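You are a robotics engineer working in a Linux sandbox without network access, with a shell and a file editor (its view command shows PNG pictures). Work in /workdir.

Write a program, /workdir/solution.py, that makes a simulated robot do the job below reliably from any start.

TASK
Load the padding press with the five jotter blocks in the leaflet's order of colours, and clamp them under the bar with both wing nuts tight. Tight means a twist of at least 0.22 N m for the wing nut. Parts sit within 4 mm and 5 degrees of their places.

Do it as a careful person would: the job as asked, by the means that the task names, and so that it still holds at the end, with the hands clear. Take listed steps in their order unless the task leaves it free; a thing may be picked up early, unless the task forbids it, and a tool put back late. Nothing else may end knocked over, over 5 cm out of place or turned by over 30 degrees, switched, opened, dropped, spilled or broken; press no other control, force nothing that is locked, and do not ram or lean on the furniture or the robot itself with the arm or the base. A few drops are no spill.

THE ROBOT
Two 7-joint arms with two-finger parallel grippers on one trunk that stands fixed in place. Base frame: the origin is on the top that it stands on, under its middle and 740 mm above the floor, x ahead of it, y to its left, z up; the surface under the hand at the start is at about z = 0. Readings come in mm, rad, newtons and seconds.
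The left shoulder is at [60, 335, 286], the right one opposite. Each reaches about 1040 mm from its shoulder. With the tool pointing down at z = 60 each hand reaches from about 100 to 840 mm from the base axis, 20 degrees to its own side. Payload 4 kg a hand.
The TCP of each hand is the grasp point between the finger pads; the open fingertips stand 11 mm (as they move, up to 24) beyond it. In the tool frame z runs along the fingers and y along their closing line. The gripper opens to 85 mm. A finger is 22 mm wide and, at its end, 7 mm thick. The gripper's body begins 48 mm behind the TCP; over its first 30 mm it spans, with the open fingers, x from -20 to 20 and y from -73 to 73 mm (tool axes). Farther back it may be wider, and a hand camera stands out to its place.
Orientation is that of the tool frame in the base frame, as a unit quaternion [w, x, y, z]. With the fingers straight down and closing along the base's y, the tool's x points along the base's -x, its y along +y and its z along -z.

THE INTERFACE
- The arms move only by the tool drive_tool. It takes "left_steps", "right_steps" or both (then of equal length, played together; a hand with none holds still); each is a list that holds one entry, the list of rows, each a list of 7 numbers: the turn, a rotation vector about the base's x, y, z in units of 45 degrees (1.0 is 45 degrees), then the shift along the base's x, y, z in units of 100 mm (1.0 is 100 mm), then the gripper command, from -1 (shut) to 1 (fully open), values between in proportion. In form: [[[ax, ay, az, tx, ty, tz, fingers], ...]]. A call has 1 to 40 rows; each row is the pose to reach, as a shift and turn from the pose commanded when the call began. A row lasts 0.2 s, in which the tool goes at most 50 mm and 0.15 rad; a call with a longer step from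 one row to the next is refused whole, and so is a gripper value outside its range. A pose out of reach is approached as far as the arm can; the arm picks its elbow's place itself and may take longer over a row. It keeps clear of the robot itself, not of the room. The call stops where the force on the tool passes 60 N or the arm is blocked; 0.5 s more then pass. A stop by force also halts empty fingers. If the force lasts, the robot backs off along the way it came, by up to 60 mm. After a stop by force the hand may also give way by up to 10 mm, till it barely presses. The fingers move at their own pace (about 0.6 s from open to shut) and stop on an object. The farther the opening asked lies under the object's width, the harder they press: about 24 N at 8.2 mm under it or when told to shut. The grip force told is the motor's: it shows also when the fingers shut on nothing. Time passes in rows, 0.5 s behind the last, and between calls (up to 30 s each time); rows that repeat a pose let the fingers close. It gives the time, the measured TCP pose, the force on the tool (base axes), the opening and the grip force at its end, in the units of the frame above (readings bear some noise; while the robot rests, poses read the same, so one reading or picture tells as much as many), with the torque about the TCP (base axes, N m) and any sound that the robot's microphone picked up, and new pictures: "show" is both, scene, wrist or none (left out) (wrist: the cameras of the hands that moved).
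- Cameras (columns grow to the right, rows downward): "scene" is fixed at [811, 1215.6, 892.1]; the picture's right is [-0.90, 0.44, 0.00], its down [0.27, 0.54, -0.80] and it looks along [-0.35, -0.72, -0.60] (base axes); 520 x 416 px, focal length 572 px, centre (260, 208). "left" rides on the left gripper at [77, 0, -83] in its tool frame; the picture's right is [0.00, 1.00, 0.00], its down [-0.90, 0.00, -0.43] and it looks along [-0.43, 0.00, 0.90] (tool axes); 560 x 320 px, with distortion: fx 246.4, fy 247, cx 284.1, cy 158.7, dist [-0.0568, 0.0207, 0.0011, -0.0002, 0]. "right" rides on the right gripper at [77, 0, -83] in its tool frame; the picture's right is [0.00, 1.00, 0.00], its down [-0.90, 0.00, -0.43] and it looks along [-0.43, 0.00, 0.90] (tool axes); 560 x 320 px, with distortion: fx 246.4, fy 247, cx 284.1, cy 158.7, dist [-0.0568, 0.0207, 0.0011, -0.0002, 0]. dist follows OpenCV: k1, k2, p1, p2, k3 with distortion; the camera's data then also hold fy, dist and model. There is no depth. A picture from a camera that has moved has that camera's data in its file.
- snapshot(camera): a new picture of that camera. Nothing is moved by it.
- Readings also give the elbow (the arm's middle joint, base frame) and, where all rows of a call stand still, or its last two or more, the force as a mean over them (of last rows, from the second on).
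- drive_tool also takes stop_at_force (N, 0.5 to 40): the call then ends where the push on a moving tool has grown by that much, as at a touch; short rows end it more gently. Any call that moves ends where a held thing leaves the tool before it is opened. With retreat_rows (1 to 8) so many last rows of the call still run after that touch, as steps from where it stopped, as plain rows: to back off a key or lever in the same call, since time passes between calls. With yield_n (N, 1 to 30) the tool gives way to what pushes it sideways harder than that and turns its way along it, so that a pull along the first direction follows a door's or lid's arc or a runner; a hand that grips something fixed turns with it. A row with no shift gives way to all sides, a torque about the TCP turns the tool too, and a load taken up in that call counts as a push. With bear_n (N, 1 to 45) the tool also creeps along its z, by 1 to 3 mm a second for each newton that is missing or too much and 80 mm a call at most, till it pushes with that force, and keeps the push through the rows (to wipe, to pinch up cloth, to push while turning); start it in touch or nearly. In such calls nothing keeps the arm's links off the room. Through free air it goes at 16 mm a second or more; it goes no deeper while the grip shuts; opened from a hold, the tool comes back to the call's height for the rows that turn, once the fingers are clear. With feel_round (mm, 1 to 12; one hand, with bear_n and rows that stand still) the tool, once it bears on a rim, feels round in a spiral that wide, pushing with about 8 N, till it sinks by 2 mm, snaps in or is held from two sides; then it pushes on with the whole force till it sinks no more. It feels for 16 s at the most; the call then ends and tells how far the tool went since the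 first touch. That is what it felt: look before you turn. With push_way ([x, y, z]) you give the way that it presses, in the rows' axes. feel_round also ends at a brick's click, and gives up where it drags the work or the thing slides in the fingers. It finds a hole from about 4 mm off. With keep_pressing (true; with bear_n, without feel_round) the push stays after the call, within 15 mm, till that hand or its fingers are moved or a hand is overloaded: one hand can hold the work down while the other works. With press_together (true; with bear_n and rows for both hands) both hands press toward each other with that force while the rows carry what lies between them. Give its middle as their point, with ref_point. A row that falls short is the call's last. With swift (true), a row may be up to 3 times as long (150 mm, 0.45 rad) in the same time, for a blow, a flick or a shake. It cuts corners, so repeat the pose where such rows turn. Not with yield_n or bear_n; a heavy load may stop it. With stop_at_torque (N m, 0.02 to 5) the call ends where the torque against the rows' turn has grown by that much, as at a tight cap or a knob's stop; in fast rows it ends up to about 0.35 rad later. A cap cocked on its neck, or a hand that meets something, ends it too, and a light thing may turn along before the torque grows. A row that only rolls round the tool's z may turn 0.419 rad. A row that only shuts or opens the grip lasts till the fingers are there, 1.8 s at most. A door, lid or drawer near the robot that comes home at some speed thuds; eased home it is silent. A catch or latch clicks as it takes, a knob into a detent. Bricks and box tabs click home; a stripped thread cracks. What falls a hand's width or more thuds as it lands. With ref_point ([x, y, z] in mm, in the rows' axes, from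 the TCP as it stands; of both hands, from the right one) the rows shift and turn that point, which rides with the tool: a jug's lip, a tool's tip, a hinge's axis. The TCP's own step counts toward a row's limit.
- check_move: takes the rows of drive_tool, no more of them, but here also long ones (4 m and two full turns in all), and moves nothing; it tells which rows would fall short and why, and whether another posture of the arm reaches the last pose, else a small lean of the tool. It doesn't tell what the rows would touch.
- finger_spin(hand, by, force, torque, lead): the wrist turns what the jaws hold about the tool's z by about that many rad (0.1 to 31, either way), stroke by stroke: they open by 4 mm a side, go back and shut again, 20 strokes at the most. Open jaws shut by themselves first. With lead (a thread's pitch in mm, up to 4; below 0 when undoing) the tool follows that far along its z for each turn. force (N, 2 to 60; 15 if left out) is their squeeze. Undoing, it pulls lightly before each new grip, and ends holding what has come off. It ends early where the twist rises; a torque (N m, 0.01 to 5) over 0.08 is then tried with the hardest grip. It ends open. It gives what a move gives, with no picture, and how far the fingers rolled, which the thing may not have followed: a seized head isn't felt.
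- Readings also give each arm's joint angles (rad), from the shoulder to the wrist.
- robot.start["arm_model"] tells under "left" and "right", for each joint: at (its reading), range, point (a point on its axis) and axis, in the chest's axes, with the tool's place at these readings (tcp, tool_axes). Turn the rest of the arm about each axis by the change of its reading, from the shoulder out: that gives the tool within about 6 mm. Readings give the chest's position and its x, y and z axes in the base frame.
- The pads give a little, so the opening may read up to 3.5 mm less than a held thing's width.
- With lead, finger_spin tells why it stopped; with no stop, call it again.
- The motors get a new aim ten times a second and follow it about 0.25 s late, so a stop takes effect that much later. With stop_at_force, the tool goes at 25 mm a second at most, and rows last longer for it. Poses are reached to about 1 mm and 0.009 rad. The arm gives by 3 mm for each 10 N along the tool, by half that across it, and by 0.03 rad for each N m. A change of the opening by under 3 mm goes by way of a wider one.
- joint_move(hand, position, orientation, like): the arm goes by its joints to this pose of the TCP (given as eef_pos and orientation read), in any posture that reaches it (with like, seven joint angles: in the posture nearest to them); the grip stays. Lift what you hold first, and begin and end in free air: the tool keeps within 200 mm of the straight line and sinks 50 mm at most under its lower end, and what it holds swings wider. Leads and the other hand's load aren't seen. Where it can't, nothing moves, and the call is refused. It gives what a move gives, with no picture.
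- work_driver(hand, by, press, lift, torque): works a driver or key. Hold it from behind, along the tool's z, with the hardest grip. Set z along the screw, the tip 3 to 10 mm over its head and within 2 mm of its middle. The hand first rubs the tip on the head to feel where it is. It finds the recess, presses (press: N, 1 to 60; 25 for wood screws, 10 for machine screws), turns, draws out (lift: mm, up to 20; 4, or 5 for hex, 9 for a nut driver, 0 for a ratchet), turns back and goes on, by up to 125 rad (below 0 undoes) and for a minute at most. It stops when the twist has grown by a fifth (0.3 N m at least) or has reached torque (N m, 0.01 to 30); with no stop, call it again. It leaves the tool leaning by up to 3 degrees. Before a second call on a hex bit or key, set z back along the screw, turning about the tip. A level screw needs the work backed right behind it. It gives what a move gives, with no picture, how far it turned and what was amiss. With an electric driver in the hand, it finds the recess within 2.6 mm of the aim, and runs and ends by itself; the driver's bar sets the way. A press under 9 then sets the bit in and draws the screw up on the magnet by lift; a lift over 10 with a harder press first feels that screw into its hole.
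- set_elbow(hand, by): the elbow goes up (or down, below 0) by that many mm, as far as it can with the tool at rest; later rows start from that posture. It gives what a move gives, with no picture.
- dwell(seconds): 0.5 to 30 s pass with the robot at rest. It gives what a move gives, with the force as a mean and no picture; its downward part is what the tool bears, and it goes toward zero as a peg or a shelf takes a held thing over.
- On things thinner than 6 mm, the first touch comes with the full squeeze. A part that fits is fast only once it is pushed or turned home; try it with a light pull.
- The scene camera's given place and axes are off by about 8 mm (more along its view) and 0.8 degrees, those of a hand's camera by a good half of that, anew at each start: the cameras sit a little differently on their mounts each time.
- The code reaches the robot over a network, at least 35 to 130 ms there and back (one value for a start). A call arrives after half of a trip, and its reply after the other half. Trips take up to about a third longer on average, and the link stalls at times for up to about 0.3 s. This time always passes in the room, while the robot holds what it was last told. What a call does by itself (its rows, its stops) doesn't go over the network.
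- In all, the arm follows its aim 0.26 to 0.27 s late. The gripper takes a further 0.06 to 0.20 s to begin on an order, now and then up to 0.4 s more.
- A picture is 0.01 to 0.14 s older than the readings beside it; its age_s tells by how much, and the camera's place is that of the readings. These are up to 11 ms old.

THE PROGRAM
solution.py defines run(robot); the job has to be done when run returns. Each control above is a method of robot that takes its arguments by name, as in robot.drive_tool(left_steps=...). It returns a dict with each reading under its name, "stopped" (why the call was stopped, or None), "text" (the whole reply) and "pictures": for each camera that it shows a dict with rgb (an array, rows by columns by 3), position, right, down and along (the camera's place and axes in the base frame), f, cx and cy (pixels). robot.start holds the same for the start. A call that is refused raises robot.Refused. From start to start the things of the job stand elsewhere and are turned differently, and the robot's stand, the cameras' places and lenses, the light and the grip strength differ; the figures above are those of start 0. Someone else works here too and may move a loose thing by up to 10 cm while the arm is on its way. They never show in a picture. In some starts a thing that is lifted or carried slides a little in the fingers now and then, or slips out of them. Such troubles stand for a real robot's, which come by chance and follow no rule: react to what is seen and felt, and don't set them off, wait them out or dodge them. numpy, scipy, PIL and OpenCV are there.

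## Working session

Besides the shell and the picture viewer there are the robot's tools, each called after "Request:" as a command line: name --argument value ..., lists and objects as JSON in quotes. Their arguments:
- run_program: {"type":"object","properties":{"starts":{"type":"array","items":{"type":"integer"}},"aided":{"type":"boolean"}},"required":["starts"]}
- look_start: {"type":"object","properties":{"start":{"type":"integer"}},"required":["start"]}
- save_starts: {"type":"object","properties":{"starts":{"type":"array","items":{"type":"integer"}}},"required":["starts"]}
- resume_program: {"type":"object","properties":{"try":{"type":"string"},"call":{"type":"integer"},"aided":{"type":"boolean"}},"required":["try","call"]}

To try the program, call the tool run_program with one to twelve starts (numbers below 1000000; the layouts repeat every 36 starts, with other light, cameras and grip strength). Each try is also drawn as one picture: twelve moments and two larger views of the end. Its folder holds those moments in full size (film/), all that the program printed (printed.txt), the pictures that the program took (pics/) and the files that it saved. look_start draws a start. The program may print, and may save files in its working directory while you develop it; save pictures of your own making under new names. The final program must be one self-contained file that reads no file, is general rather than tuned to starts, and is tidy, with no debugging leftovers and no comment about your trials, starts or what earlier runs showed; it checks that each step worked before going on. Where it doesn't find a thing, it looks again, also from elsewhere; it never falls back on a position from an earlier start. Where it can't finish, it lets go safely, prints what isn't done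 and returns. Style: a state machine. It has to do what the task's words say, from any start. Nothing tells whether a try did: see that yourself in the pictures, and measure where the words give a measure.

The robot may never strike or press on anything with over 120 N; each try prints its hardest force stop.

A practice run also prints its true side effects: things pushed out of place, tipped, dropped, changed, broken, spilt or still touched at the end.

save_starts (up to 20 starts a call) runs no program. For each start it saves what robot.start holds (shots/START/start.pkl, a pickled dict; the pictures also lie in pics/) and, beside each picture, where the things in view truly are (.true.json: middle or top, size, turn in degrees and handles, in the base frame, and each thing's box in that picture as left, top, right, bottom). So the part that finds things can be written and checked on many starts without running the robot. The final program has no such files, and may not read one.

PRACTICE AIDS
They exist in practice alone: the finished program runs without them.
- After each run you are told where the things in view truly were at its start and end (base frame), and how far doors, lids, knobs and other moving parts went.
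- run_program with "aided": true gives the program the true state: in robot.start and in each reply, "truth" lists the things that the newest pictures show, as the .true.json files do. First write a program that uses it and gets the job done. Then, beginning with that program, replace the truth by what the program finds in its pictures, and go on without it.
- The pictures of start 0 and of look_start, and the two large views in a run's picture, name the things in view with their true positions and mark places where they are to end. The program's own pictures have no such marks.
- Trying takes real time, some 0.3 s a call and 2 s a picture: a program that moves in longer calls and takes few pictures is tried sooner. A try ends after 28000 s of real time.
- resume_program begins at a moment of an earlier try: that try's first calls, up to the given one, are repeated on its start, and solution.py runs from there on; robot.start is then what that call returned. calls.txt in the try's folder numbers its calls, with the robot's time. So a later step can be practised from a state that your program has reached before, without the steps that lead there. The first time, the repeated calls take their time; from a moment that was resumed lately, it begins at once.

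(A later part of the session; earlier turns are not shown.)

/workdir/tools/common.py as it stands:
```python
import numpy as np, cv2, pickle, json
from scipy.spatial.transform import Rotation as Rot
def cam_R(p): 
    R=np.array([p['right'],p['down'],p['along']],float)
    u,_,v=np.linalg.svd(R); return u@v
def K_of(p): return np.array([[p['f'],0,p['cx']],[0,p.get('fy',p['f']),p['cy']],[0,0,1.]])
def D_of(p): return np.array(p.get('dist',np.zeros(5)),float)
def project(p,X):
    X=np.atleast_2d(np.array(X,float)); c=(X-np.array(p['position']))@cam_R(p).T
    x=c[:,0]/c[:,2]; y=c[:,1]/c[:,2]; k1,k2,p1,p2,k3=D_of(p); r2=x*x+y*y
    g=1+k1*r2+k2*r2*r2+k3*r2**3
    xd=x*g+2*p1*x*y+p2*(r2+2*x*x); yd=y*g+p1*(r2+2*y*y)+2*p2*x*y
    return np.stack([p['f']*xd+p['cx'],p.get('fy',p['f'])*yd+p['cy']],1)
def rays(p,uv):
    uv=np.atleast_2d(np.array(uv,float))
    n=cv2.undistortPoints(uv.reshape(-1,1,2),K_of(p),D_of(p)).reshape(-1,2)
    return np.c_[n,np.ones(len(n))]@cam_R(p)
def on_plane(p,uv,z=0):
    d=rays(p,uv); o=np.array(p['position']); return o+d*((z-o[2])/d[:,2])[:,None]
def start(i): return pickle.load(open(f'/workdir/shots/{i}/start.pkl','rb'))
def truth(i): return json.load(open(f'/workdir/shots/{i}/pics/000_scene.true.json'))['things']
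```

```bash
cd /workdir; ls; wc -l src/*.py exp/*.py tools/*.py; cat src/00_head.py src/10_parts.py src/20_chain.py
```

```text
exp
pics
runs
shots
solution.py
src
start0
tools
view
   85 src/00_head.py
   65 src/10_parts.py
   77 src/20_chain.py
  119 src/22_body.py
  123 src/30_view.py
   91 src/40_find.py
  168 src/50_arm.py
   33 exp/e1.py
   68 exp/e2.py
   26 tools/colstat.py
   21 tools/common.py
   20 tools/fake.py
   10 tools/lib.py
   11 tools/mont.py
   11 tools/montage.py
    9 tools/t.py
   33 tools/t_map.py
   13 tools/t_press0.py
  983 total
"""Load the padding press with five jotter blocks and clamp them with the bar and two wing nuts.

Lengths are in mm, angles in rad, forces in N.  A pose is a 4 x 4 matrix in the base frame.
"""
import itertools

import cv2
import numpy as np
from scipy import ndimage
from scipy.optimize import least_squares
from scipy.spatial.transform import Rotation

HANDS = ("left", "right")
UP = np.array([0.0, 0.0, 1.0])


# ---------------------------------------------------------------- poses

def pose(position=(0, 0, 0), turn=(0, 0, 0)):
    """A pose from a position and a rotation vector."""
    T = np.eye(4)
    T[:3, :3] = Rotation.from_rotvec(turn).as_matrix()
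    T[:3, 3] = position
    return T


def flat(x, y, z=0.0, yaw=0.0):
    """The pose of a thing that lies level."""
    return pose((x, y, z), (0, 0, yaw))


def pointing_down(position, yaw, lean=0.0):
    """A tool pose; the camera is on the side opposite to yaw and a lean lifts it."""
    return flat(*position, yaw) @ pose(turn=(0, np.pi + lean, 0))


def shifted(T, shift):
    T = T.copy()
    T[:3, 3] += shift
    return T


def apply(T, points):
    return np.asarray(points, float) @ T[:3, :3].T + T[:3, 3]


def inverse(T):
    return np.linalg.inv(T)


def yaw_of(T):
    return np.arctan2(T[1, 0], T[0, 0])


def tilt_of(T):
    return np.arccos(np.clip(T[2, 2], -1, 1))


def turn_between(A, B):
    """The rotation vector, in base axes, that takes pose A to pose B."""
    return Rotation.from_matrix(B[:3, :3] @ A[:3, :3].T).as_rotvec()


def wrap(angle, period=2 * np.pi):
    return (angle + period / 2) % period - period / 2


def norm(v):
    return np.linalg.norm(v, axis=-1)


def unit(v):
    return v / np.maximum(norm(v), 1e-9)[..., None]


def grid(*axes):
    return np.array(list(itertools.product(*axes)), float)


def spins(axis, angles):
    """Rotation matrices about one unit axis."""
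    K = np.cross(np.eye(3), axis)
    s, c = np.sin(angles)[:, None, None], np.cos(angles)[:, None, None]
    return np.eye(3) + s * K + (1 - c) * (K @ K)


# ---------------------------------------------------------------- the things of the job

class Box:
    """A box in a thing's own frame, from its lowest to its highest corner."""

    def __init__(self, low, high, colour=None):
        self.low, self.high = np.minimum(low, high) * 1.0, np.maximum(low, high) * 1.0
        self.middle, self.half = (self.low + self.high) / 2, (self.high - self.low) / 2
        self.colour = colour

    def corners(self):
        return grid(*zip(self.low, self.high))

    def distance(self, points):
        d = np.abs(points - self.middle) - self.half
        return norm(np.maximum(d, 0)) + np.minimum(d.max(-1), 0)

    def entry(self, eye, ways):
        """How far along each way from the eye the box is met; infinite where it is missed."""
        ways = np.where(np.abs(ways) < 1e-9, 1e-9, ways)
        a, b = (self.low - eye) / ways, (self.high - eye) / ways
        near, far = np.minimum(a, b).max(-1), np.maximum(a, b).min(-1)
        return np.where((near < far) & (far > 0), near, np.inf)

    def edges(self, step):
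        """Points along the edges, each with the edge's direction and its two faces' normals."""
        found = []
        for k in range(3):
            i, j = (k + 1) % 3, (k + 2) % 3
            count = max(int(2 * self.half[k] / step), 1)
            for si, sj in grid((-1, 1), (-1, 1)):
                first, second = si * np.eye(3)[i], sj * np.eye(3)[j]
                for t in (np.arange(count) + 0.5) / count * 2 - 1:
                    offset = (first + second + t * np.eye(3)[k]) * self.half
                    found.append((self.middle + offset, np.eye(3)[k], first, second))
        return np.array(found)


# A loose part's frame lies in the middle of its underside, x along its length.
BLOCK = Box((-55, -27.5, 0), (55, 27.5, 16))
BAR = Box((-100, -24, 0), (100, 24, 18))

# The press's frame lies on the bench under its middle; the guides are on its +y side.
PLATE_TOP, GUIDE_TOP, STUD_TOP, STUD_X = 20.0, 96.0, 126.0, 80.0
PLATE = Box((-110, -57, 0), (110, 59, PLATE_TOP), "tan")
GUIDES = [Box((s * x0, y0, PLATE_TOP), (s * 66, y1, GUIDE_TOP), "brown")
          for s in (-1, 1) for x0, y0, y1 in ((34, 31, 41), (57.5, 5, 31))]
STUDS = [Box((s * STUD_X - 4, -4, PLATE_TOP), (s * STUD_X + 4, 4, STUD_TOP)) for s in (-1, 1)]
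PRESS = [PLATE] + GUIDES + STUDS

# Where things may lie and where the arms may go, in the press's frame.
BENCH = Box((-640, -315, -40), (640, 420, 0))
WALLS = [Box((-2000, 525, -900), (2000, 1500, 2000)), Box((780, -2000, -900), (1800, 2000, 2000)),
         Box((-2000, -400, -900), (-840, 2000, 300)), Box((-620, 380, 0), (-320, 525, 30)),
         Box((475, 385, 0), (565, 525, 185))]

# The leaflet's frame lies on the bench under the middle of the sheet's lower edge.
SHEET_POSE = pose((0, 0, 6), (np.radians(60), 0, 0))
SHEET = Box((-210, -6, -5), (210, 297, 0))
LEAFLET_ZONE = Box((-400, 30, 0), (400, 525, 268))
LEAFLET_FOOT = Box((-210, 70, 0), (210, 195, 120))
PANELS = grid((188, 55), (-160, -80, 0, 80, 160))[:, ::-1]
STEP_ICONS = [(-55, 254), (25, 254), (105, 254), (185, 254), (-135, 123)]


# ---------------------------------------------------------------- arm kinematics

class Chain:
    """Forward and inverse kinematics of one arm, from the robot's own arm model."""

    def __init__(self, model, chest):
        self.limits = np.array(model["range"], float)
        self.points = np.array(model["point"] + [model["tcp"]], float) + chest
        self.axes = unit(np.array(model["axis"] + model["tool_axes"], float))
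        for j in range(6, -1, -1):
            R = spins(self.axes[j], np.array([-model["at"][j]]))[0]
            self.points[j + 1:] = (self.points[j + 1:] - self.points[j]) @ R.T + self.points[j]
            self.axes[j + 1:] = self.axes[j + 1:] @ R.T
        self.tool = self.axes[7:].T
        self.signs = np.sign(self.axes[:7, 1] + self.axes[:7, 2])
        self.shoulder = np.r_[self.points[0, :2], self.points[1, 2]]
        self.upper, self.fore, self.hand = np.diff(self.points[[1, 3, 5, 7], 2])

    def forward(self, Q):
        """Joint points (the last is the TCP), joint axes and tool rotations for rows of angles."""
        Q = np.atleast_2d(Q)
        R = np.tile(np.eye(3), (len(Q), 1, 1))
        points, axes = [np.tile(self.points[0], (len(Q), 1))], []
        for j in range(7):
            axes.append(R @ self.axes[j])
            R = R @ spins(self.axes[j], Q[:, j])
            points.append(points[-1] + R @ (self.points[j + 1] - self.points[j]))
        return np.stack(points, 1), np.stack(axes, 1), R @ self.tool

    def settle(self, Q, T):
        """The postures nearest to Q that put the tool at T, and which of them do."""
        Q = np.atleast_2d(Q).copy()
        for _ in range(6):
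            points, axes, R = self.forward(Q)
            turn = Rotation.from_matrix(T[:3, :3] @ R.transpose(0, 2, 1)).as_rotvec()
            error = np.c_[(T[:3, 3] - points[:, 7]) / 300, turn]
            J = np.concatenate([np.cross(axes, points[:, 7:] - points[:, :7]) / 300, axes], 2)
            damped = J.transpose(0, 2, 1) @ J + 1e-4 * np.eye(6)
            Q += np.clip((J @ np.linalg.solve(damped, error[..., None]))[..., 0], -0.4, 0.4)
        return Q, (norm(error) < 0.003) & (self.slack(Q) > 0.04)

    def slack(self, Q):
        """How far the joint nearest to its end is from it."""
        return np.minimum(Q - self.limits[:, 0], self.limits[:, 1] - Q).min(-1)

    def postures(self, T, swivels=np.radians([0, -20, 20, -40, 40, -60, 60, -80, 80])):
        """Postures with the elbow up that reach T, and how far each one's elbow is swung aside."""
        reach = T[:3, 3] - self.hand * T[:3, 2] - self.shoulder
        d = norm(reach)
        cos_elbow = (d * d - self.upper ** 2 - self.fore ** 2) / (2 * self.upper * self.fore)
        if not np.cos(self.limits[3, 1]) < cos_elbow < 0.97:
            return np.zeros((0, 7)), np.zeros(0)
        along = reach / d
        side = unit(np.cross(UP, along))
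        a = (d * d + self.upper ** 2 - self.fore ** 2) / (2 * d)
        out = np.outer(np.cos(swivels), np.cross(along, side)) + np.outer(np.sin(swivels), side)
        z = (a * along + np.sqrt(self.upper ** 2 - a * a) * out) / self.upper
        y = np.cross(out, along)
        upper = np.stack([np.cross(y, z), y, z], 2)
        elbow = np.full(len(z), np.arccos(cos_elbow))
        wrist = (upper @ spins(np.eye(3)[1], elbow)).transpose(0, 2, 1) @ T[:3, :3] @ self.tool.T
        Q = [np.c_[self.ball_joint(upper, s), elbow, self.ball_joint(wrist, 1)] for s in (1, -1)]
        Q, swing = np.vstack(Q) * self.signs, np.abs(np.tile(swivels, 2))
        keep = (np.abs(Q[:, 2]) < 2.2) & (self.slack(Q) > -0.1)
        if not keep.any():
            return Q[keep], swing[keep]
        Q, good = self.settle(Q[keep], T)
        return Q[good], swing[keep][good]

    @staticmethod
    def ball_joint(R, sign):
        """The z-y-z angles of rotations, with a middle angle of the given sign."""
        first = np.arctan2(sign * R[:, 1, 2], sign * R[:, 0, 2])
        last = np.arctan2(sign * R[:, 2, 1], -sign * R[:, 2, 0])
        return np.c_[first, sign * np.arccos(np.clip(R[:, 2, 2], -1, 1)), last]
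```

```bash
cd /workdir; cat src/22_body.py src/30_view.py src/40_find.py
```

```text
# ---------------------------------------------------------------- the robot's shape and the room

def beads(start, end, radius, count):
    """A row of spheres (x, y, z, radius)."""
    return np.c_[np.linspace(start, end, count), np.full(count, radius)]


MAST = np.vstack([[(0, 0, 25, 56), (0, 0, 70, 45), (-115, 0, 870, 90)],
                  beads((-80, 0, 110), (60, 0, 110), 33, 6), beads((0, 0, 130), (-155, 0, 770), 24, 22)])
# Spheres along an arm: the joint point that each follows, its share of the way to the next, its radius.
LINKS = np.array([(1, .3, 52), (1, .65, 50), (2, 0, 50), (2, .35, 50), (2, .7, 52), (3, 0, 62),
                  (3, .35, 50), (3, .65, 46), (4, 0, 44), (4, .5, 44), (5, 0, 52), (5, .35, 46), (5, .7, 44)])


def fingertip(opening):
    """How far the fingertips stand beyond the TCP."""
    return 24.0 - 13.0 * (opening / 85.0) ** 2.4


def hand_spheres(opening):
    """The gripper and its cameras, in the tool frame."""
    y, z = opening / 2, fingertip(opening)
    finger = np.array([(-6, y + 3, z - 5, 5.5), (6, y + 3, z - 5, 5.5), (-4, y + 5, z - 16, 8),
                       (4, y + 5, z - 16, 8), (0, y + 11, z - 33, 14), (0, y + 10, z - 54, 20),
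                       (0, 32 + y / 2, -66, 21), (0, 18, -70, 24), (80, 8, -94, 25), (48, 22, -165, 27)])
    body = [(0, 0, -105, 42), (0, 0, -145, 42), (52, 0, -122, 20)]
    return np.vstack([finger, finger * (1, -1, 1, 1), body])


def placed(T, spheres):
    return np.c_[apply(T, spheres[:, :3]), spheres[:, 3]]


def arm_spheres(chain, Q, hand):
    """The moving part of an arm for rows of joint angles, and the tool rotations."""
    points, _, R = chain.forward(Q)
    first = LINKS[:, 0].astype(int)
    links = points[:, first] + LINKS[:, 1, None] * (points[:, first + 1] - points[:, first])
    centres = np.concatenate([links, hand[:, :3] @ R.transpose(0, 2, 1) + points[:, 7:]], 1)
    radii = np.broadcast_to(np.r_[LINKS[:, 2], hand[:, 3]], centres.shape[:2])
    return np.dstack([centres, radii]), R


def pedestal(chain):
    return np.vstack([beads(chain.shoulder * (1, 1, 0.1), chain.shoulder * (1, 1, 0.85), 52, 6), [*chain.shoulder, 62]])


def gaps(a, b):
    """The least gap between two sets of spheres, for each leading index."""
    squares = ((a[..., :3] ** 2).sum(-1)[..., None] + (b[..., :3] ** 2).sum(-1)[..., None, :]
               - 2 * a[..., :3] @ np.swapaxes(b[..., :3], -1, -2))
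    return (np.sqrt(np.maximum(squares, 0)) - a[..., 3, None] - b[..., None, :, 3]).min((-1, -2))


def box_gaps(spheres, solids):
    """The least gap between spheres and solids (pose, box), for each leading index."""
    least = np.full(spheres.shape[:-2], np.inf)
    for T, box in solids:
        local = (spheres[..., :3] - T[:3, 3]) @ T[:3, :3]
        least = np.minimum(least, (box.distance(local) - spheres[..., 3]).min(-1))
    return least


class Space:
    """The room that one arm has, and ways through it."""

    def __init__(self, chain, hand, robot_parts, solids):
        self.chain, self.hand, self.robot_parts, self.solids = chain, hand, robot_parts, solids

    def clearance(self, Q):
        spheres, _ = arm_spheres(self.chain, Q, self.hand)
        wrist_on = spheres[:, len(LINKS) - 3:]
        own = np.minimum(gaps(wrist_on, pedestal(self.chain)), gaps(wrist_on, spheres[:, :4]))
        return np.minimum.reduce([own, gaps(spheres, self.robot_parts), box_gaps(spheres, self.solids)])

    def passable(self, a, b, margin, steepest):
        Q = np.linspace(a, b, int(np.abs(b - a).max() / 0.035) + 2)
        return self.clearance(Q).min() >= margin and -self.chain.forward(Q)[2][:, 2, 2].max() >= steepest

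    def route(self, start, goal, rng, margin=18.0):
        """Postures to pass from start to goal with the tool kept downward, or None."""
        ends = np.array([start, goal])
        points, _, R = self.chain.forward(ends)
        rule = (min(margin, self.clearance(ends).min() - 2), min(0.87, -R[:, 2, 2].max() - 0.05))
        if self.passable(start, goal, *rule):
            return [goal]
        nodes, links = [start, goal], {0: set(), 1: set()}
        for attempt in range(260):
            spread = min(attempt / 80, 1.0)
            near = attempt % 2
            position = points[near, 7] + (points[1 - near, 7] - points[near, 7]) * rng.uniform(0, spread)
            position += rng.normal(0, 25 + 170 * spread, 3) * (1, 1, 0) + UP * rng.uniform(0, 100 + 200 * spread)
            yaw = np.arctan2(-R[near, 1, 0], -R[near, 0, 0]) + rng.normal(0, 0.3 + 1.7 * spread)
            Q, _ = self.chain.postures(pointing_down(position, yaw), rng.normal(0, 0.4, 2))
            Q = Q[self.clearance(Q) >= rule[0]] if len(Q) else Q
            if not len(Q):
                continue
            q = Q[norm(Q - ends[near]).argmin()]
            others = {0, 1} | set(np.argsort(norm(np.array(nodes) - q))[:5])
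            links[len(nodes)] = {k for k in others if self.passable(nodes[k], q, *rule)}
            for k in links[len(nodes)]:
                links[k].add(len(nodes))
            nodes.append(q)
            way = shortest_way(links)
            if way:
                return [nodes[k] for k in way[1:]]
        return None


def shortest_way(links):
    """The fewest links from node 0 to node 1."""
    ways, front = {0: [0]}, [0]
    for node in front:
        for other in sorted(links[node] - ways.keys()):
            ways[other] = ways[node] + [other]
            front.append(other)
    return ways.get(1)


# ---------------------------------------------------------------- pictures

# Hue range in degrees and least saturation, once the bench is balanced to grey.
COLOURS = {"blue": (190, 222, 0.27), "green": (85, 150, 0.2), "yellow": (44, 72, 0.22),
           "orange": (19, 43.5, 0.3), "pink": (300, 350, 0.16),
           "tan": (25, 43.5, 0.27), "brown": (5, 25, 0.27)}


class Camera:
    """A lens at a pose."""

    def __init__(self, lens, T):
        self.size = np.array(lens["rgb"].shape[1::-1])
        self.focal = np.array([lens["f"], lens.get("fy", lens["f"])], float)
        self.centre = np.array([lens["cx"], lens["cy"]], float)
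        self.dist = np.array(lens.get("dist", np.zeros(5)), float)
        self.pose = T
        self.hidden = np.zeros(lens["rgb"].shape[:2], np.uint8)

    @property
    def eye(self):
        return self.pose[:3, 3]

    def project(self, points, camera=None):
        """Pixels of points; those outside the lens's field land far off the picture."""
        camera = self.pose if camera is None else camera
        local = (np.asarray(points, float) - camera[:3, 3]) @ camera[:3, :3]
        depth = np.maximum(local[..., 2], 1e-3)
        x, y = np.clip(local[..., 0] / depth, -9, 9), np.clip(local[..., 1] / depth, -9, 9)
        r2 = np.minimum(x * x + y * y, 3.0)
        k1, k2, p1, p2, k3 = self.dist
        radial = 1 + r2 * (k1 + r2 * (k2 + r2 * k3))
        bent = np.stack([x * radial + 2 * p1 * x * y + p2 * (r2 + 2 * x * x),
                         y * radial + 2 * p2 * x * y + p1 * (r2 + 2 * y * y)], -1)
        return bent * self.focal + self.centre

    def rays(self, uv):
        K = np.array([[self.focal[0], 0, self.centre[0]], [0, self.focal[1], self.centre[1]], [0, 0, 1]])
        xy = cv2.undistortPoints(np.asarray(uv, float).reshape(-1, 1, 2), K, self.dist)[:, 0]
        return np.c_[xy, np.ones(len(xy))] @ self.pose[:3, :3].T

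    def on_level(self, uv, z):
        """Where the pixels' rays meet a level plane."""
        rays = self.rays(uv)
        return self.eye + rays * ((z - self.eye[2]) / np.minimum(rays[:, 2], -1e-3))[:, None]

    def hide(self, spheres):
        """Mark the pixels that some spheres cover."""
        ways = spheres[:, :3] - self.eye
        ahead = ways @ self.pose[:3, 2] > 1.2 * spheres[:, 3]
        ways, radii = ways[ahead], spheres[ahead, 3]
        a = unit(np.cross(ways, self.pose[:3, 0]))
        b = unit(np.cross(ways, a))
        ring = np.exp(1j * np.linspace(0, 2 * np.pi, 10, endpoint=False))[:, None]
        rims = (ways + self.eye)[:, None] + 1.1 * radii[:, None, None] * (ring.real * a[:, None] + ring.imag * b[:, None])
        for outline in self.project(rims):
            cv2.fillConvexPoly(self.hidden, outline.round().astype(np.int32), 1)

    def shows(self, uv, border=1):
        """Which pixels are in the picture and not covered by the robot."""
        inside = ((uv > border) & (uv < self.size - 1 - border)).all(-1)
        at = np.where(inside[..., None], uv + 0.5, 0).astype(int)
        return inside & (self.hidden[at[..., 1], at[..., 0]] == 0)

    def sees(self, points, solids=(), border=1):
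        """Which points are in the picture with nothing in front of them."""
        seen = self.shows(self.project(points), border)
        for T, box in solids:
            eye = apply(inverse(T), self.eye)
            seen &= box.entry(eye, apply(inverse(T), points) - eye) > 0.99
        return seen


def told_pose(picture):
    axes = np.array([picture["right"], picture["down"], picture["along"]], float).T
    return pose(picture["position"], Rotation.from_matrix(axes).as_rotvec())


def read(image, uv):
    """Interpolated values of an image at pixels."""
    at = np.asarray(uv, np.float32).reshape(-1, 2)
    rows = np.resize(at, (len(at) // 1000 + 1, 1000, 2))
    values = cv2.remap(image, rows, None, cv2.INTER_LINEAR, borderMode=cv2.BORDER_REPLICATE)
    return values.reshape((-1,) + image.shape[2:])[:len(at)].reshape(uv.shape[:-1] + image.shape[2:])


class View(Camera):
    """A picture, with the bench balanced to a middle grey."""

    def __init__(self, picture, name, correction=np.eye(4)):
        self.name, self.told = name, told_pose(picture)
        super().__init__(picture, self.told @ correction)
        rgb = np.asarray(picture["rgb"], np.float32)
        self.rgb = rgb * self.gains(rgb[::5, ::5].reshape(-1, 3))
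        self.hsv = cv2.cvtColor(cv2.GaussianBlur(self.rgb, (0, 0), 0.7), cv2.COLOR_RGB2HSV)

    @staticmethod
    def gains(colours):
        low, high = colours.min(1), colours.max(1)
        greys = colours[(low > 50) & (high < 245) & (high - low < 0.22 * high)]
        if len(greys) < 50:
            return np.ones(3, np.float32)
        warmth = greys[:, 0] / greys[:, 1]
        bench = np.median(greys[np.abs(warmth - np.percentile(warmth, 30)) < 0.025], 0)
        return (128 / bench).astype(np.float32)

    def mask(self, colour):
        low, high, saturation = COLOURS[colour]
        hue, sat, value = cv2.split(self.hsv)
        return (hue > low) & (hue < high) & (sat > saturation) & (value > 35)

    def blobs(self, colour, z, least_pixels=25):
        """Patches of a colour as rectangles on a level: pose, length, width, and whether cut off."""
        mask = cv2.morphologyEx(self.mask(colour).astype(np.uint8), cv2.MORPH_OPEN, np.ones((3, 3)))
        for outline in cv2.findContours(mask, cv2.RETR_EXTERNAL, cv2.CHAIN_APPROX_NONE)[0]:
            if cv2.contourArea(outline) < least_pixels:
                continue
            uv = outline[:, 0].astype(float)
            (x, y), (a, b), angle = cv2.minAreaRect(self.on_level(uv, z)[:, :2].astype(np.float32))
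            whole = self.shows(uv + 2 * unit(uv - uv.mean(0))).mean() > 0.97
            yield flat(x, y, 0, np.radians(angle + 90 * (b > a))), max(a, b), min(a, b), not whole


# ---------------------------------------------------------------- finding the press and the leaflet

def match(views, layers, poses):
    """How well each level pose explains the views.

    A layer is a set of points of the thing, a function that gives an image, and a weight.
    """
    turns = spins(UP, poses[:, 2])
    score = np.zeros(len(poses))
    for points, image_of, weight in layers:
        world = points @ turns.transpose(0, 2, 1) + np.c_[poses[:, :2], np.zeros(len(poses))][:, None]
        total, count = 0.0, 0.1 * len(points)
        for view in views:
            uv = view.project(world)
            seen = view.shows(uv)
            total = total + (read(image_of(view), uv) * seen).sum(1)
            count = count + seen.sum(1)
        score += weight * total / count
    return score


def best_match(views, layers, poses, steps):
    """The best of some level poses, improved in ever smaller steps, and its score."""
    for scale in (1, 0.5, 0.25):
        best = poses[match(views, layers, poses).argmax()]
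        poses = best + grid(*[(-1, -0.5, 0, 0.5, 1)] * 3) * steps * scale
    score = match(views, layers, poses)
    x, y, yaw = poses[score.argmax()]
    return flat(x, y, 0, yaw), score.max()


def find_press(views):
    """The rough pose of the press and how well it matches."""
    images = {}

    def image(*colours):
        for view in views:
            images[view, colours] = np.any([view.mask(c) for c in colours], 0).astype(np.float32)
        return lambda view: images[view, colours]

    top = np.r_[grid(range(-100, 101, 25), (-48, -25), [PLATE_TOP]), grid((-100, 0, 100), (0, 25, 48), [PLATE_TOP])]
    around = np.r_[grid(range(-100, 101, 50), (-80, 80), [10]), grid((-135, 135), (-40, 0, 40), [10])]
    guides = np.r_[grid((-50, 50), [36], (50, 70, 90)), grid((-62, 62), (12, 30), (50, 70, 90))]
    layers = [(top, image("tan"), 1), (around, image("tan"), -1), (guides, image("brown"), 0.6)]
    seeds = [T[:2, 3] for view in views for T, length, width, _ in view.blobs("tan", PLATE_TOP, 60)
             if 120 < length < 330 and 40 < width < 230 and norm(T[:2, 3]) < 900]
    if not seeds:
        return None, 0.0
    spots = np.unique(np.round((np.array(seeds)[:, None] + grid(*[(-30, 0, 30)] * 2)) / 30).reshape(-1, 2), axis=0)
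    poses = np.array([(x, y, yaw) for x, y in spots * 30 for yaw in np.radians(range(0, 360, 15))])
    return best_match(views, layers, poses, (24, 24, 0.2))


def on_sheet(points):
    """Points of the sheet in the leaflet's frame."""
    return apply(SHEET_POSE, np.c_[points, np.zeros(len(points))])


def find_leaflet(views, press):
    """The pose of the leaflet, by its rows of drawings on blank paper, and how well it matches."""
    images = {}
    for view in views:
        light = cv2.GaussianBlur(np.log(view.rgb.min(2) + 5), (0, 0), 1.2)
        images[view] = np.clip(3 * (light - cv2.GaussianBlur(light, (0, 0), 14)), -1, 0.5)
    ink = (PANELS[:, None] + [(0, 0), (-16, -3), (14, -5), (-6, 12)]).reshape(-1, 2)
    blank = (PANELS[:, None] + [(-20, -38), (20, -38), (-20, 44), (20, 42), (40, 20)]).reshape(-1, 2)
    layers = [(on_sheet(blank), images.get, 1), (on_sheet(ink), images.get, -1),
              (on_sheet(grid(range(-180, 181, 40), [282])), images.get, -0.2),
              (on_sheet(grid((-206, 206), range(20, 290, 40))), images.get, 0.2)]
    poses = grid(range(-210, 211, 14), range(40, 330, 14), np.radians(range(-24, 25, 4)))
    poses = np.c_[apply(press, poses * (1, 1, 0))[:, :2], poses[:, 2] + yaw_of(press)]
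    return best_match(views, layers, poses, (12, 12, 0.06))


def read_order(views, leaflet):
    """The colours that the leaflet's steps call for, or None where one cannot be read."""
    names = ("blue", "green", "yellow", "orange", "pink")
    votes = np.zeros((len(STEP_ICONS), len(names)))
    for view in views:
        masks = np.dstack([view.mask(name) for name in names]).astype(np.float32)
        for step, icon in enumerate(STEP_ICONS):
            uv = view.project(apply(leaflet, on_sheet(icon + grid(range(-20, 21, 2), range(-14, 15, 2)))))
            vivid = view.shows(uv) & (read(view.hsv, uv)[:, 1] > 0.36)
            votes[step] += [read(masks[..., k], uv)[vivid].sum() for k in range(len(names))]
    order = votes.argmax(1)
    ranked = np.sort(votes, 1)
    if len(set(order)) == len(names) and (ranked[:, -1] > 12 + 1.5 * ranked[:, -2]).all():
        return [names[k] for k in order]
    return None
```

```bash
cd /workdir; cat src/50_arm.py exp/e2.py tools/lib.py tools/fake.py
```

```text
# ---------------------------------------------------------------- moving an arm

class Setback(Exception):
    """A step did not work; the state machine looks again and retries."""


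class Arm:
    """One arm with its gripper and camera."""

    def __init__(self, cell, name):
        self.cell, self.name = cell, name
        start = cell.robot.start
        self.chain = Chain(start["arm_model"][name], np.array(start["chest position"], float))
        self.aim = self.tool
        self.lens = start["pictures"][name]
        self.mount = inverse(self.tool) @ told_pose(self.lens)
        self.opening = 85.0
        self.load = np.zeros((0, 4))
        self.correction = np.eye(4)
        self.calibrated = False

    def reading(self, key):
        return np.array(self.cell.readings[f"{self.name}_{key}"], float)

    @property
    def other(self):
        return next(arm for arm in self.cell.arms if arm is not self)

    @property
    def tool(self):
        turn = Rotation.from_quat(np.roll(self.reading("orientation"), -1)).as_rotvec()
        return pose(self.reading("eef_pos"), turn)

    @property
    def joints(self):
        return self.reading("joint angles")

    @property
    def width(self):
        return float(self.reading("grip_width"))

    def spheres(self):
        moving, _ = arm_spheres(self.chain, self.joints, hand_spheres(self.width))
        return np.vstack([pedestal(self.chain), moving[0]])

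    def space(self, solids=None, opening=None, load=None, other_aside=False):
        """This arm's room; with other_aside, as it is once the other arm has made way."""
        hand = np.vstack([hand_spheres(self.width if opening is None else opening),
                          self.load if load is None else load])
        other = self.other.chain
        column = np.vstack([pedestal(other), beads(other.shoulder, other.shoulder + 420 * UP, 62, 7)])
        parts = np.vstack([MAST, column if other_aside else self.other.spheres()])
        return Space(self.chain, hand, parts, self.cell.solids() if solids is None else solids)

    def rows(self, poses, speed, turn_step):
        """Rows of drive_tool that lead through poses."""
        rows, last, turned = [], self.aim, np.zeros(3)
        for T in poses:
            turn, shift = turn_between(last, T), T[:3, 3] - last[:3, 3]
            count = int(max(norm(shift) / (0.2 * speed), norm(turn) / turn_step) - 1e-6) + 1
            for share in np.arange(1, count + 1) / count:
                step = shifted(last, share * shift)
                step[:3, :3] = pose(turn=share * turn)[:3, :3] @ last[:3, :3]
                total = turn_between(self.aim, step)
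                if norm(total - turned) > np.pi:
                    total -= 2 * np.pi * unit(total)
                turned = total
                rows.append([*(total * 4 / np.pi), *((step[:3, 3] - self.aim[:3, 3]) / 100), self.opening / 42.5 - 1])
            last = T
        return [[float(v) for v in row] for row in rows]

    def drive(self, *poses, speed=150.0, turn_step=0.12, **options):
        """Go straight through poses; tells whether the move ran to its end."""
        rows = self.rows(poses, speed, turn_step)
        reply = self.cell.call("drive_tool", **{f"{self.name}_steps": [rows]}, **options)
        arrived = not reply["stopped"] and norm(self.tool[:3, 3] - poses[-1][:3, 3]) < 4
        self.aim = poses[-1] if arrived and "bear_n" not in options else self.tool
        return arrived

    def grip(self, opening):
        self.opening = float(np.clip(opening, 0, 85))
        self.drive(self.aim)

    def travel(self, T, posture=None):
        """Go to a pose in free air by a planned way; tells whether the arm got there."""
        space = self.space()
        goals = self.options(T, space)[0][:2] if posture is None else [posture]
        for goal in goals:
            way = space.route(self.joints, goal, self.cell.rng)
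            if way and self.follow(way, T):
                return True
        return False

    def options(self, T, space, margin=10.0):
        """The clear postures for a pose, the easiest first, and their costs."""
        Q, swing = self.chain.postures(T)
        if not len(Q):
            return Q, swing
        clearance = space.clearance(Q)
        cost = (swing + 0.15 * norm(Q - self.joints) + np.maximum(35 - clearance, 0) / 20
                + 4 * np.maximum(0.3 - self.chain.slack(Q), 0))
        order = [k for k in np.argsort(cost) if clearance[k] >= margin]
        return Q[order], cost[order]

    def follow(self, way, T):
        """Pass the postures in joint moves short enough to stay near the planned way."""
        steps = []
        for start, end in zip([self.joints] + way, way):
            count = int(np.abs((end - start)[:6]).max() / 1.3) + 1
            steps += list(np.linspace(start, end, count + 1)[1:])
        for q in steps:
            points, _, R = self.chain.forward(q)
            target = T if q is steps[-1] else pose(points[0, 7], Rotation.from_matrix(R[0]).as_rotvec())
            quaternion = np.roll(Rotation.from_matrix(target[:3, :3]).as_quat(), 1)
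            try:
                reply = self.cell.call("joint_move", hand=self.name, position=target[:3, 3].tolist(),
                                       orientation=quaternion.tolist(), like=q.tolist())
            except self.cell.robot.Refused:
                return False
            self.aim = self.tool
            if reply["stopped"]:
                return False
        return True

    def park(self, away_from):
        """Stand the arm upright with the hand turned away from some points."""
        space, found = self.space(), []
        for angle in np.radians(range(0, 360, 20)):
            position = self.chain.shoulder + (300 * np.cos(angle), 300 * np.sin(angle), 150)
            T = pointing_down(position, angle + 1.2 * (1 if self.joints[6] * self.chain.signs[6] < 0 else -1))
            Q, cost = self.options(T, space, 20)
            if len(Q):
                distance = norm((np.array(away_from) - position)[:, :2]).min()
                found.append((cost[0] - min(distance, 520) / 100, T, Q[0]))
        return any(self.travel(T, q) for _, T, q in sorted(found, key=lambda option: option[0])[:4])

    def camera_at(self, T):
        """The camera as it would be with the tool at T."""
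        camera = Camera(self.lens, T @ self.mount @ self.correction)
        camera.hide(np.vstack([placed(T, hand_spheres(self.width)), MAST, pedestal(self.chain), self.other.spheres()]))
        return camera

    def aimed_at(self, point, distance, yaw, lean, pitch=0.1):
        """The tool pose that shows a point at a distance, pitch above the picture's middle."""
        T = pointing_down((0, 0, 0), yaw, lean)
        camera = T @ self.mount
        way = camera[:3, :3] @ (0, -np.sin(pitch), np.cos(pitch))
        return shifted(T, point - distance * way - camera[:3, 3])

    def look(self):
        picture = self.cell.robot.snapshot(camera=self.name)["pictures"][self.name]
        return self.cell.view_of(picture, self.name, self.correction)

    def look_from(self, poses, gains):
        """A picture from the most gainful of some poses that can be reached, or None."""
        space, found = self.space(), []
        for k in np.argsort(-np.asarray(gains)):
            if gains[k] <= 0 or len(found) >= 6:
                break
            Q, cost = self.options(poses[k], space, 15)
            if len(Q):
                found.append((gains[k] / max(gains) - 0.12 * cost[0], poses[k], Q[0]))
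        for _, T, q in sorted(found, key=lambda option: -option[0])[:3]:
            if self.travel(T, q):
                return self.look()
        return None

import time, pickle
class Cell:
    def __init__(self, robot):
        self.robot=robot; self.readings=robot.start; self.rng=np.random.default_rng(0)
        self.arms=[Arm(self,h) for h in HANDS]; self.press=None; self.leaflet=None; self.shots=[]; self.tag='start'
    def call(self,name,**kw):
        old=self.readings
        try: r=getattr(self.robot,name)(**kw)
        except self.robot.Refused as e:
            print('REFUSED',name,e,kw); raise
        self.readings=r
        if name=='joint_move':
            h=kw['hand']; d=np.array(r[h+'_joint angles'])-old[h+'_joint angles']
            print(h,'jm %.1fs'%(r['time']-old['time']),'dq',d.round(2),'off %.2f'%np.abs(np.array(r[h+'_joint angles'])-kw['like']).max(),r['stopped'] or '')
        elif r['stopped']: print(r['stopped'])
        return r
    def solids(self):
        s=[(np.eye(4),Box((-2000,-2000,-100),(2000,2000,0)))]
        if self.press is not None: s+=[(self.press,b) for b in PRESS+WALLS]
        if self.leaflet is not None: s+=[(self.leaflet@SHEET_POSE,SHEET),(self.leaflet,LEAFLET_FOOT)]
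        elif self.press is not None: s+=[(self.press,LEAFLET_ZONE)]
        return s
    def view_of(self,picture,name,correction=np.eye(4)):
        v=View(picture,name,correction); sp=np.vstack([MAST]+[a.spheres() for a in self.arms]); v.hide(sp)
        self.shots.append((self.tag,name,picture,sp,{k:x for k,x in self.readings.items() if k not in('pictures','text','arm_model')})); return v
def run(robot):
    np.set_printoptions(suppress=True,precision=2,linewidth=170)
    c=Cell(robot); t0=time.time()
    views=[c.view_of(p,n) for n,p in robot.start['pictures'].items()]
    for a in c.arms:
        T=a.aim.copy(); T[2,3]=420; a.drive(T)
    T,sc=find_press(views); print('press',sc)
    if sc<1.0:
        c.tag='pan'
        for a in c.arms:
            q=a.joints; s0=np.sign(q[6])
            for k in (1,2):
                q=q.copy(); q[6]-=s0*1.6; 
                P,_,R=a.chain.forward(q); a.travel(pose(P[0,7],Rotation.from_matrix(R[0]).as_rotvec()),q); views.append(a.look())
        T,sc=find_press(views); print('press',sc)
    c.press=T; print(T[:2,3],np.degrees(yaw_of(T)))
    spots=apply(c.press,grid(range(-560,600,40),range(-300,320,40),[10])); seen=np.zeros(len(spots))
    arms=sorted(c.arms,key=lambda a:abs(norm((apply(c.press,(0,100,0))-a.chain.shoulder)[:2])-450))
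    for a in arms:
        print('park',a.other.park([c.press[:3,3],a.chain.shoulder]))
        if c.leaflet is None:
            c.tag='leaflet'
            pts=apply(c.press@flat(0,235),on_sheet(grid(range(-280,281,70),(0,100,200,297))))
            poses=[a.aimed_at(apply(c.press,(x,290,130)),d,yaw_of(c.press)+np.radians(y),l,0.15) for x in (-80,0,80) for d in (400,480) for y in (0,30,60,90,120,150,180) for l in (0,-.25,-.5)]
            gains=[a.camera_at(T).sees(pts).mean()*(0.5+unit(T[:3,3]-pts.mean(0))@(c.press@SHEET_POSE)[:3,2]) for T in poses]
            v=a.look_from(poses,gains); 
            if v is not None: views.append(v)
            c.leaflet,sc=find_leaflet(views,c.press); print('leaflet',sc,c.leaflet[:2,3],read_order(views,c.leaflet))
        c.tag='press'
        for yaw in (0,90,180,270):
            poses=[a.aimed_at(apply(c.press,(0,10,50)),d,yaw_of(c.press)+np.radians(yaw+y),l) for y in (0,-20,20,-40,40) for d in (230,280) for l in (0,.2)]
            pts=apply(c.press,np.vstack([b.corners() for b in PRESS]))
            if a.look_from(poses,[a.camera_at(T).sees(pts).mean()-.002*k for k,T in enumerate(poses)]) is None: print('no press view',yaw)
        c.tag='survey'
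        solids=c.solids()[1:]
        for k in range(3):
            poses=[a.aimed_at(apply(c.press,(x,y,0)),370,yaw_of(c.press)+np.radians(w),0.25,0.15) for x in range(-450,451,150) for y in (-150,0,150) for w in range(0,360,45)]
            poses=[T for T in poses if norm((T[:3,3]-a.chain.shoulder)[:2])<650]
            def good(cam): return cam.sees(spots,solids,12)&(norm(spots-cam.eye)<480)
            gains=[(good(a.camera_at(T))*.2**seen).sum() for T in poses]
            v=a.look_from(poses,gains)
            if v is not None: seen+=good(v); print('cover',(seen>0).mean())
    pickle.dump(c.shots,open('shots.pkl','wb')); print('real',time.time()-t0,'robot',c.readings['time'])
import sys,glob,pickle,json,time; sys.path.insert(0,'/workdir/tools')
from common import start,truth
exec(''.join(open(f).read() for f in sorted(glob.glob('/workdir/src/*.py'))))
np.set_printoptions(suppress=True,precision=2,linewidth=170)
def save(name,im): cv2.imwrite('/workdir/view/'+name+'.png',np.clip(im,0,255).astype(np.uint8)[...,::-1])
def tile(ims,cols):
    H=max(i.shape[0] for i in ims);W=max(i.shape[1] for i in ims)
    ims=[cv2.copyMakeBorder(np.clip(i,0,255).astype(np.uint8),0,H-i.shape[0],0,W-i.shape[1],cv2.BORDER_CONSTANT) for i in ims]
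    while len(ims)%cols: ims.append(np.zeros_like(ims[0]))
    return np.vstack([np.hstack(ims[r:r+cols]) for r in range(0,len(ims),cols)])
"""A kinematic stand-in for the robot, to catch slips of the pen before a real try."""
import sys; sys.path.insert(0,'tools'); sys.path.insert(0,'.')
from common import start
import solution as S, numpy as np
from scipy.spatial.transform import Rotation
class Fake:
    class Refused(Exception): pass
    def __init__(s,i):
        s.start=start(i); s.r=dict(s.start); s.ch={h:S.Chain(s.start['arm_model'][h],np.array(s.start['chest position'])) for h in S.HANDS}
    def put(s,h,q):
        P,_,R=s.ch[h].forward(q); s.r=dict(s.r); s.r[h+'_joint angles']=list(q); s.r[h+'_eef_pos']=list(P[0,7]); s.r[h+'_orientation']=list(np.roll(Rotation.from_matrix(R[0]).as_quat(),1)); s.r['time']+=2; return s.r
    def joint_move(s,hand,position,orientation,like): return s.put(hand,np.array(like))
    def drive_tool(s,**kw):
        h='left' if 'left_steps' in kw else 'right'; q=np.array(s.r[h+'_joint angles']); P,_,R=s.ch[h].forward(q)
        for row in kw[h+'_steps'][0]:
            T=S.pose(P[0,7]+100*np.array(row[3:6]),np.array(row[:3])*np.pi/4); T[:3,:3]=T[:3,:3]@R[0]; q=s.ch[h].settle(q,T)[0][0]
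        return s.put(h,q)
    def snapshot(s,camera): return {'pictures':s.start['pictures']}
if __name__=='__main__':
    for i in sys.argv[1:]: print('start',i); S.run(Fake(int(i)))
```

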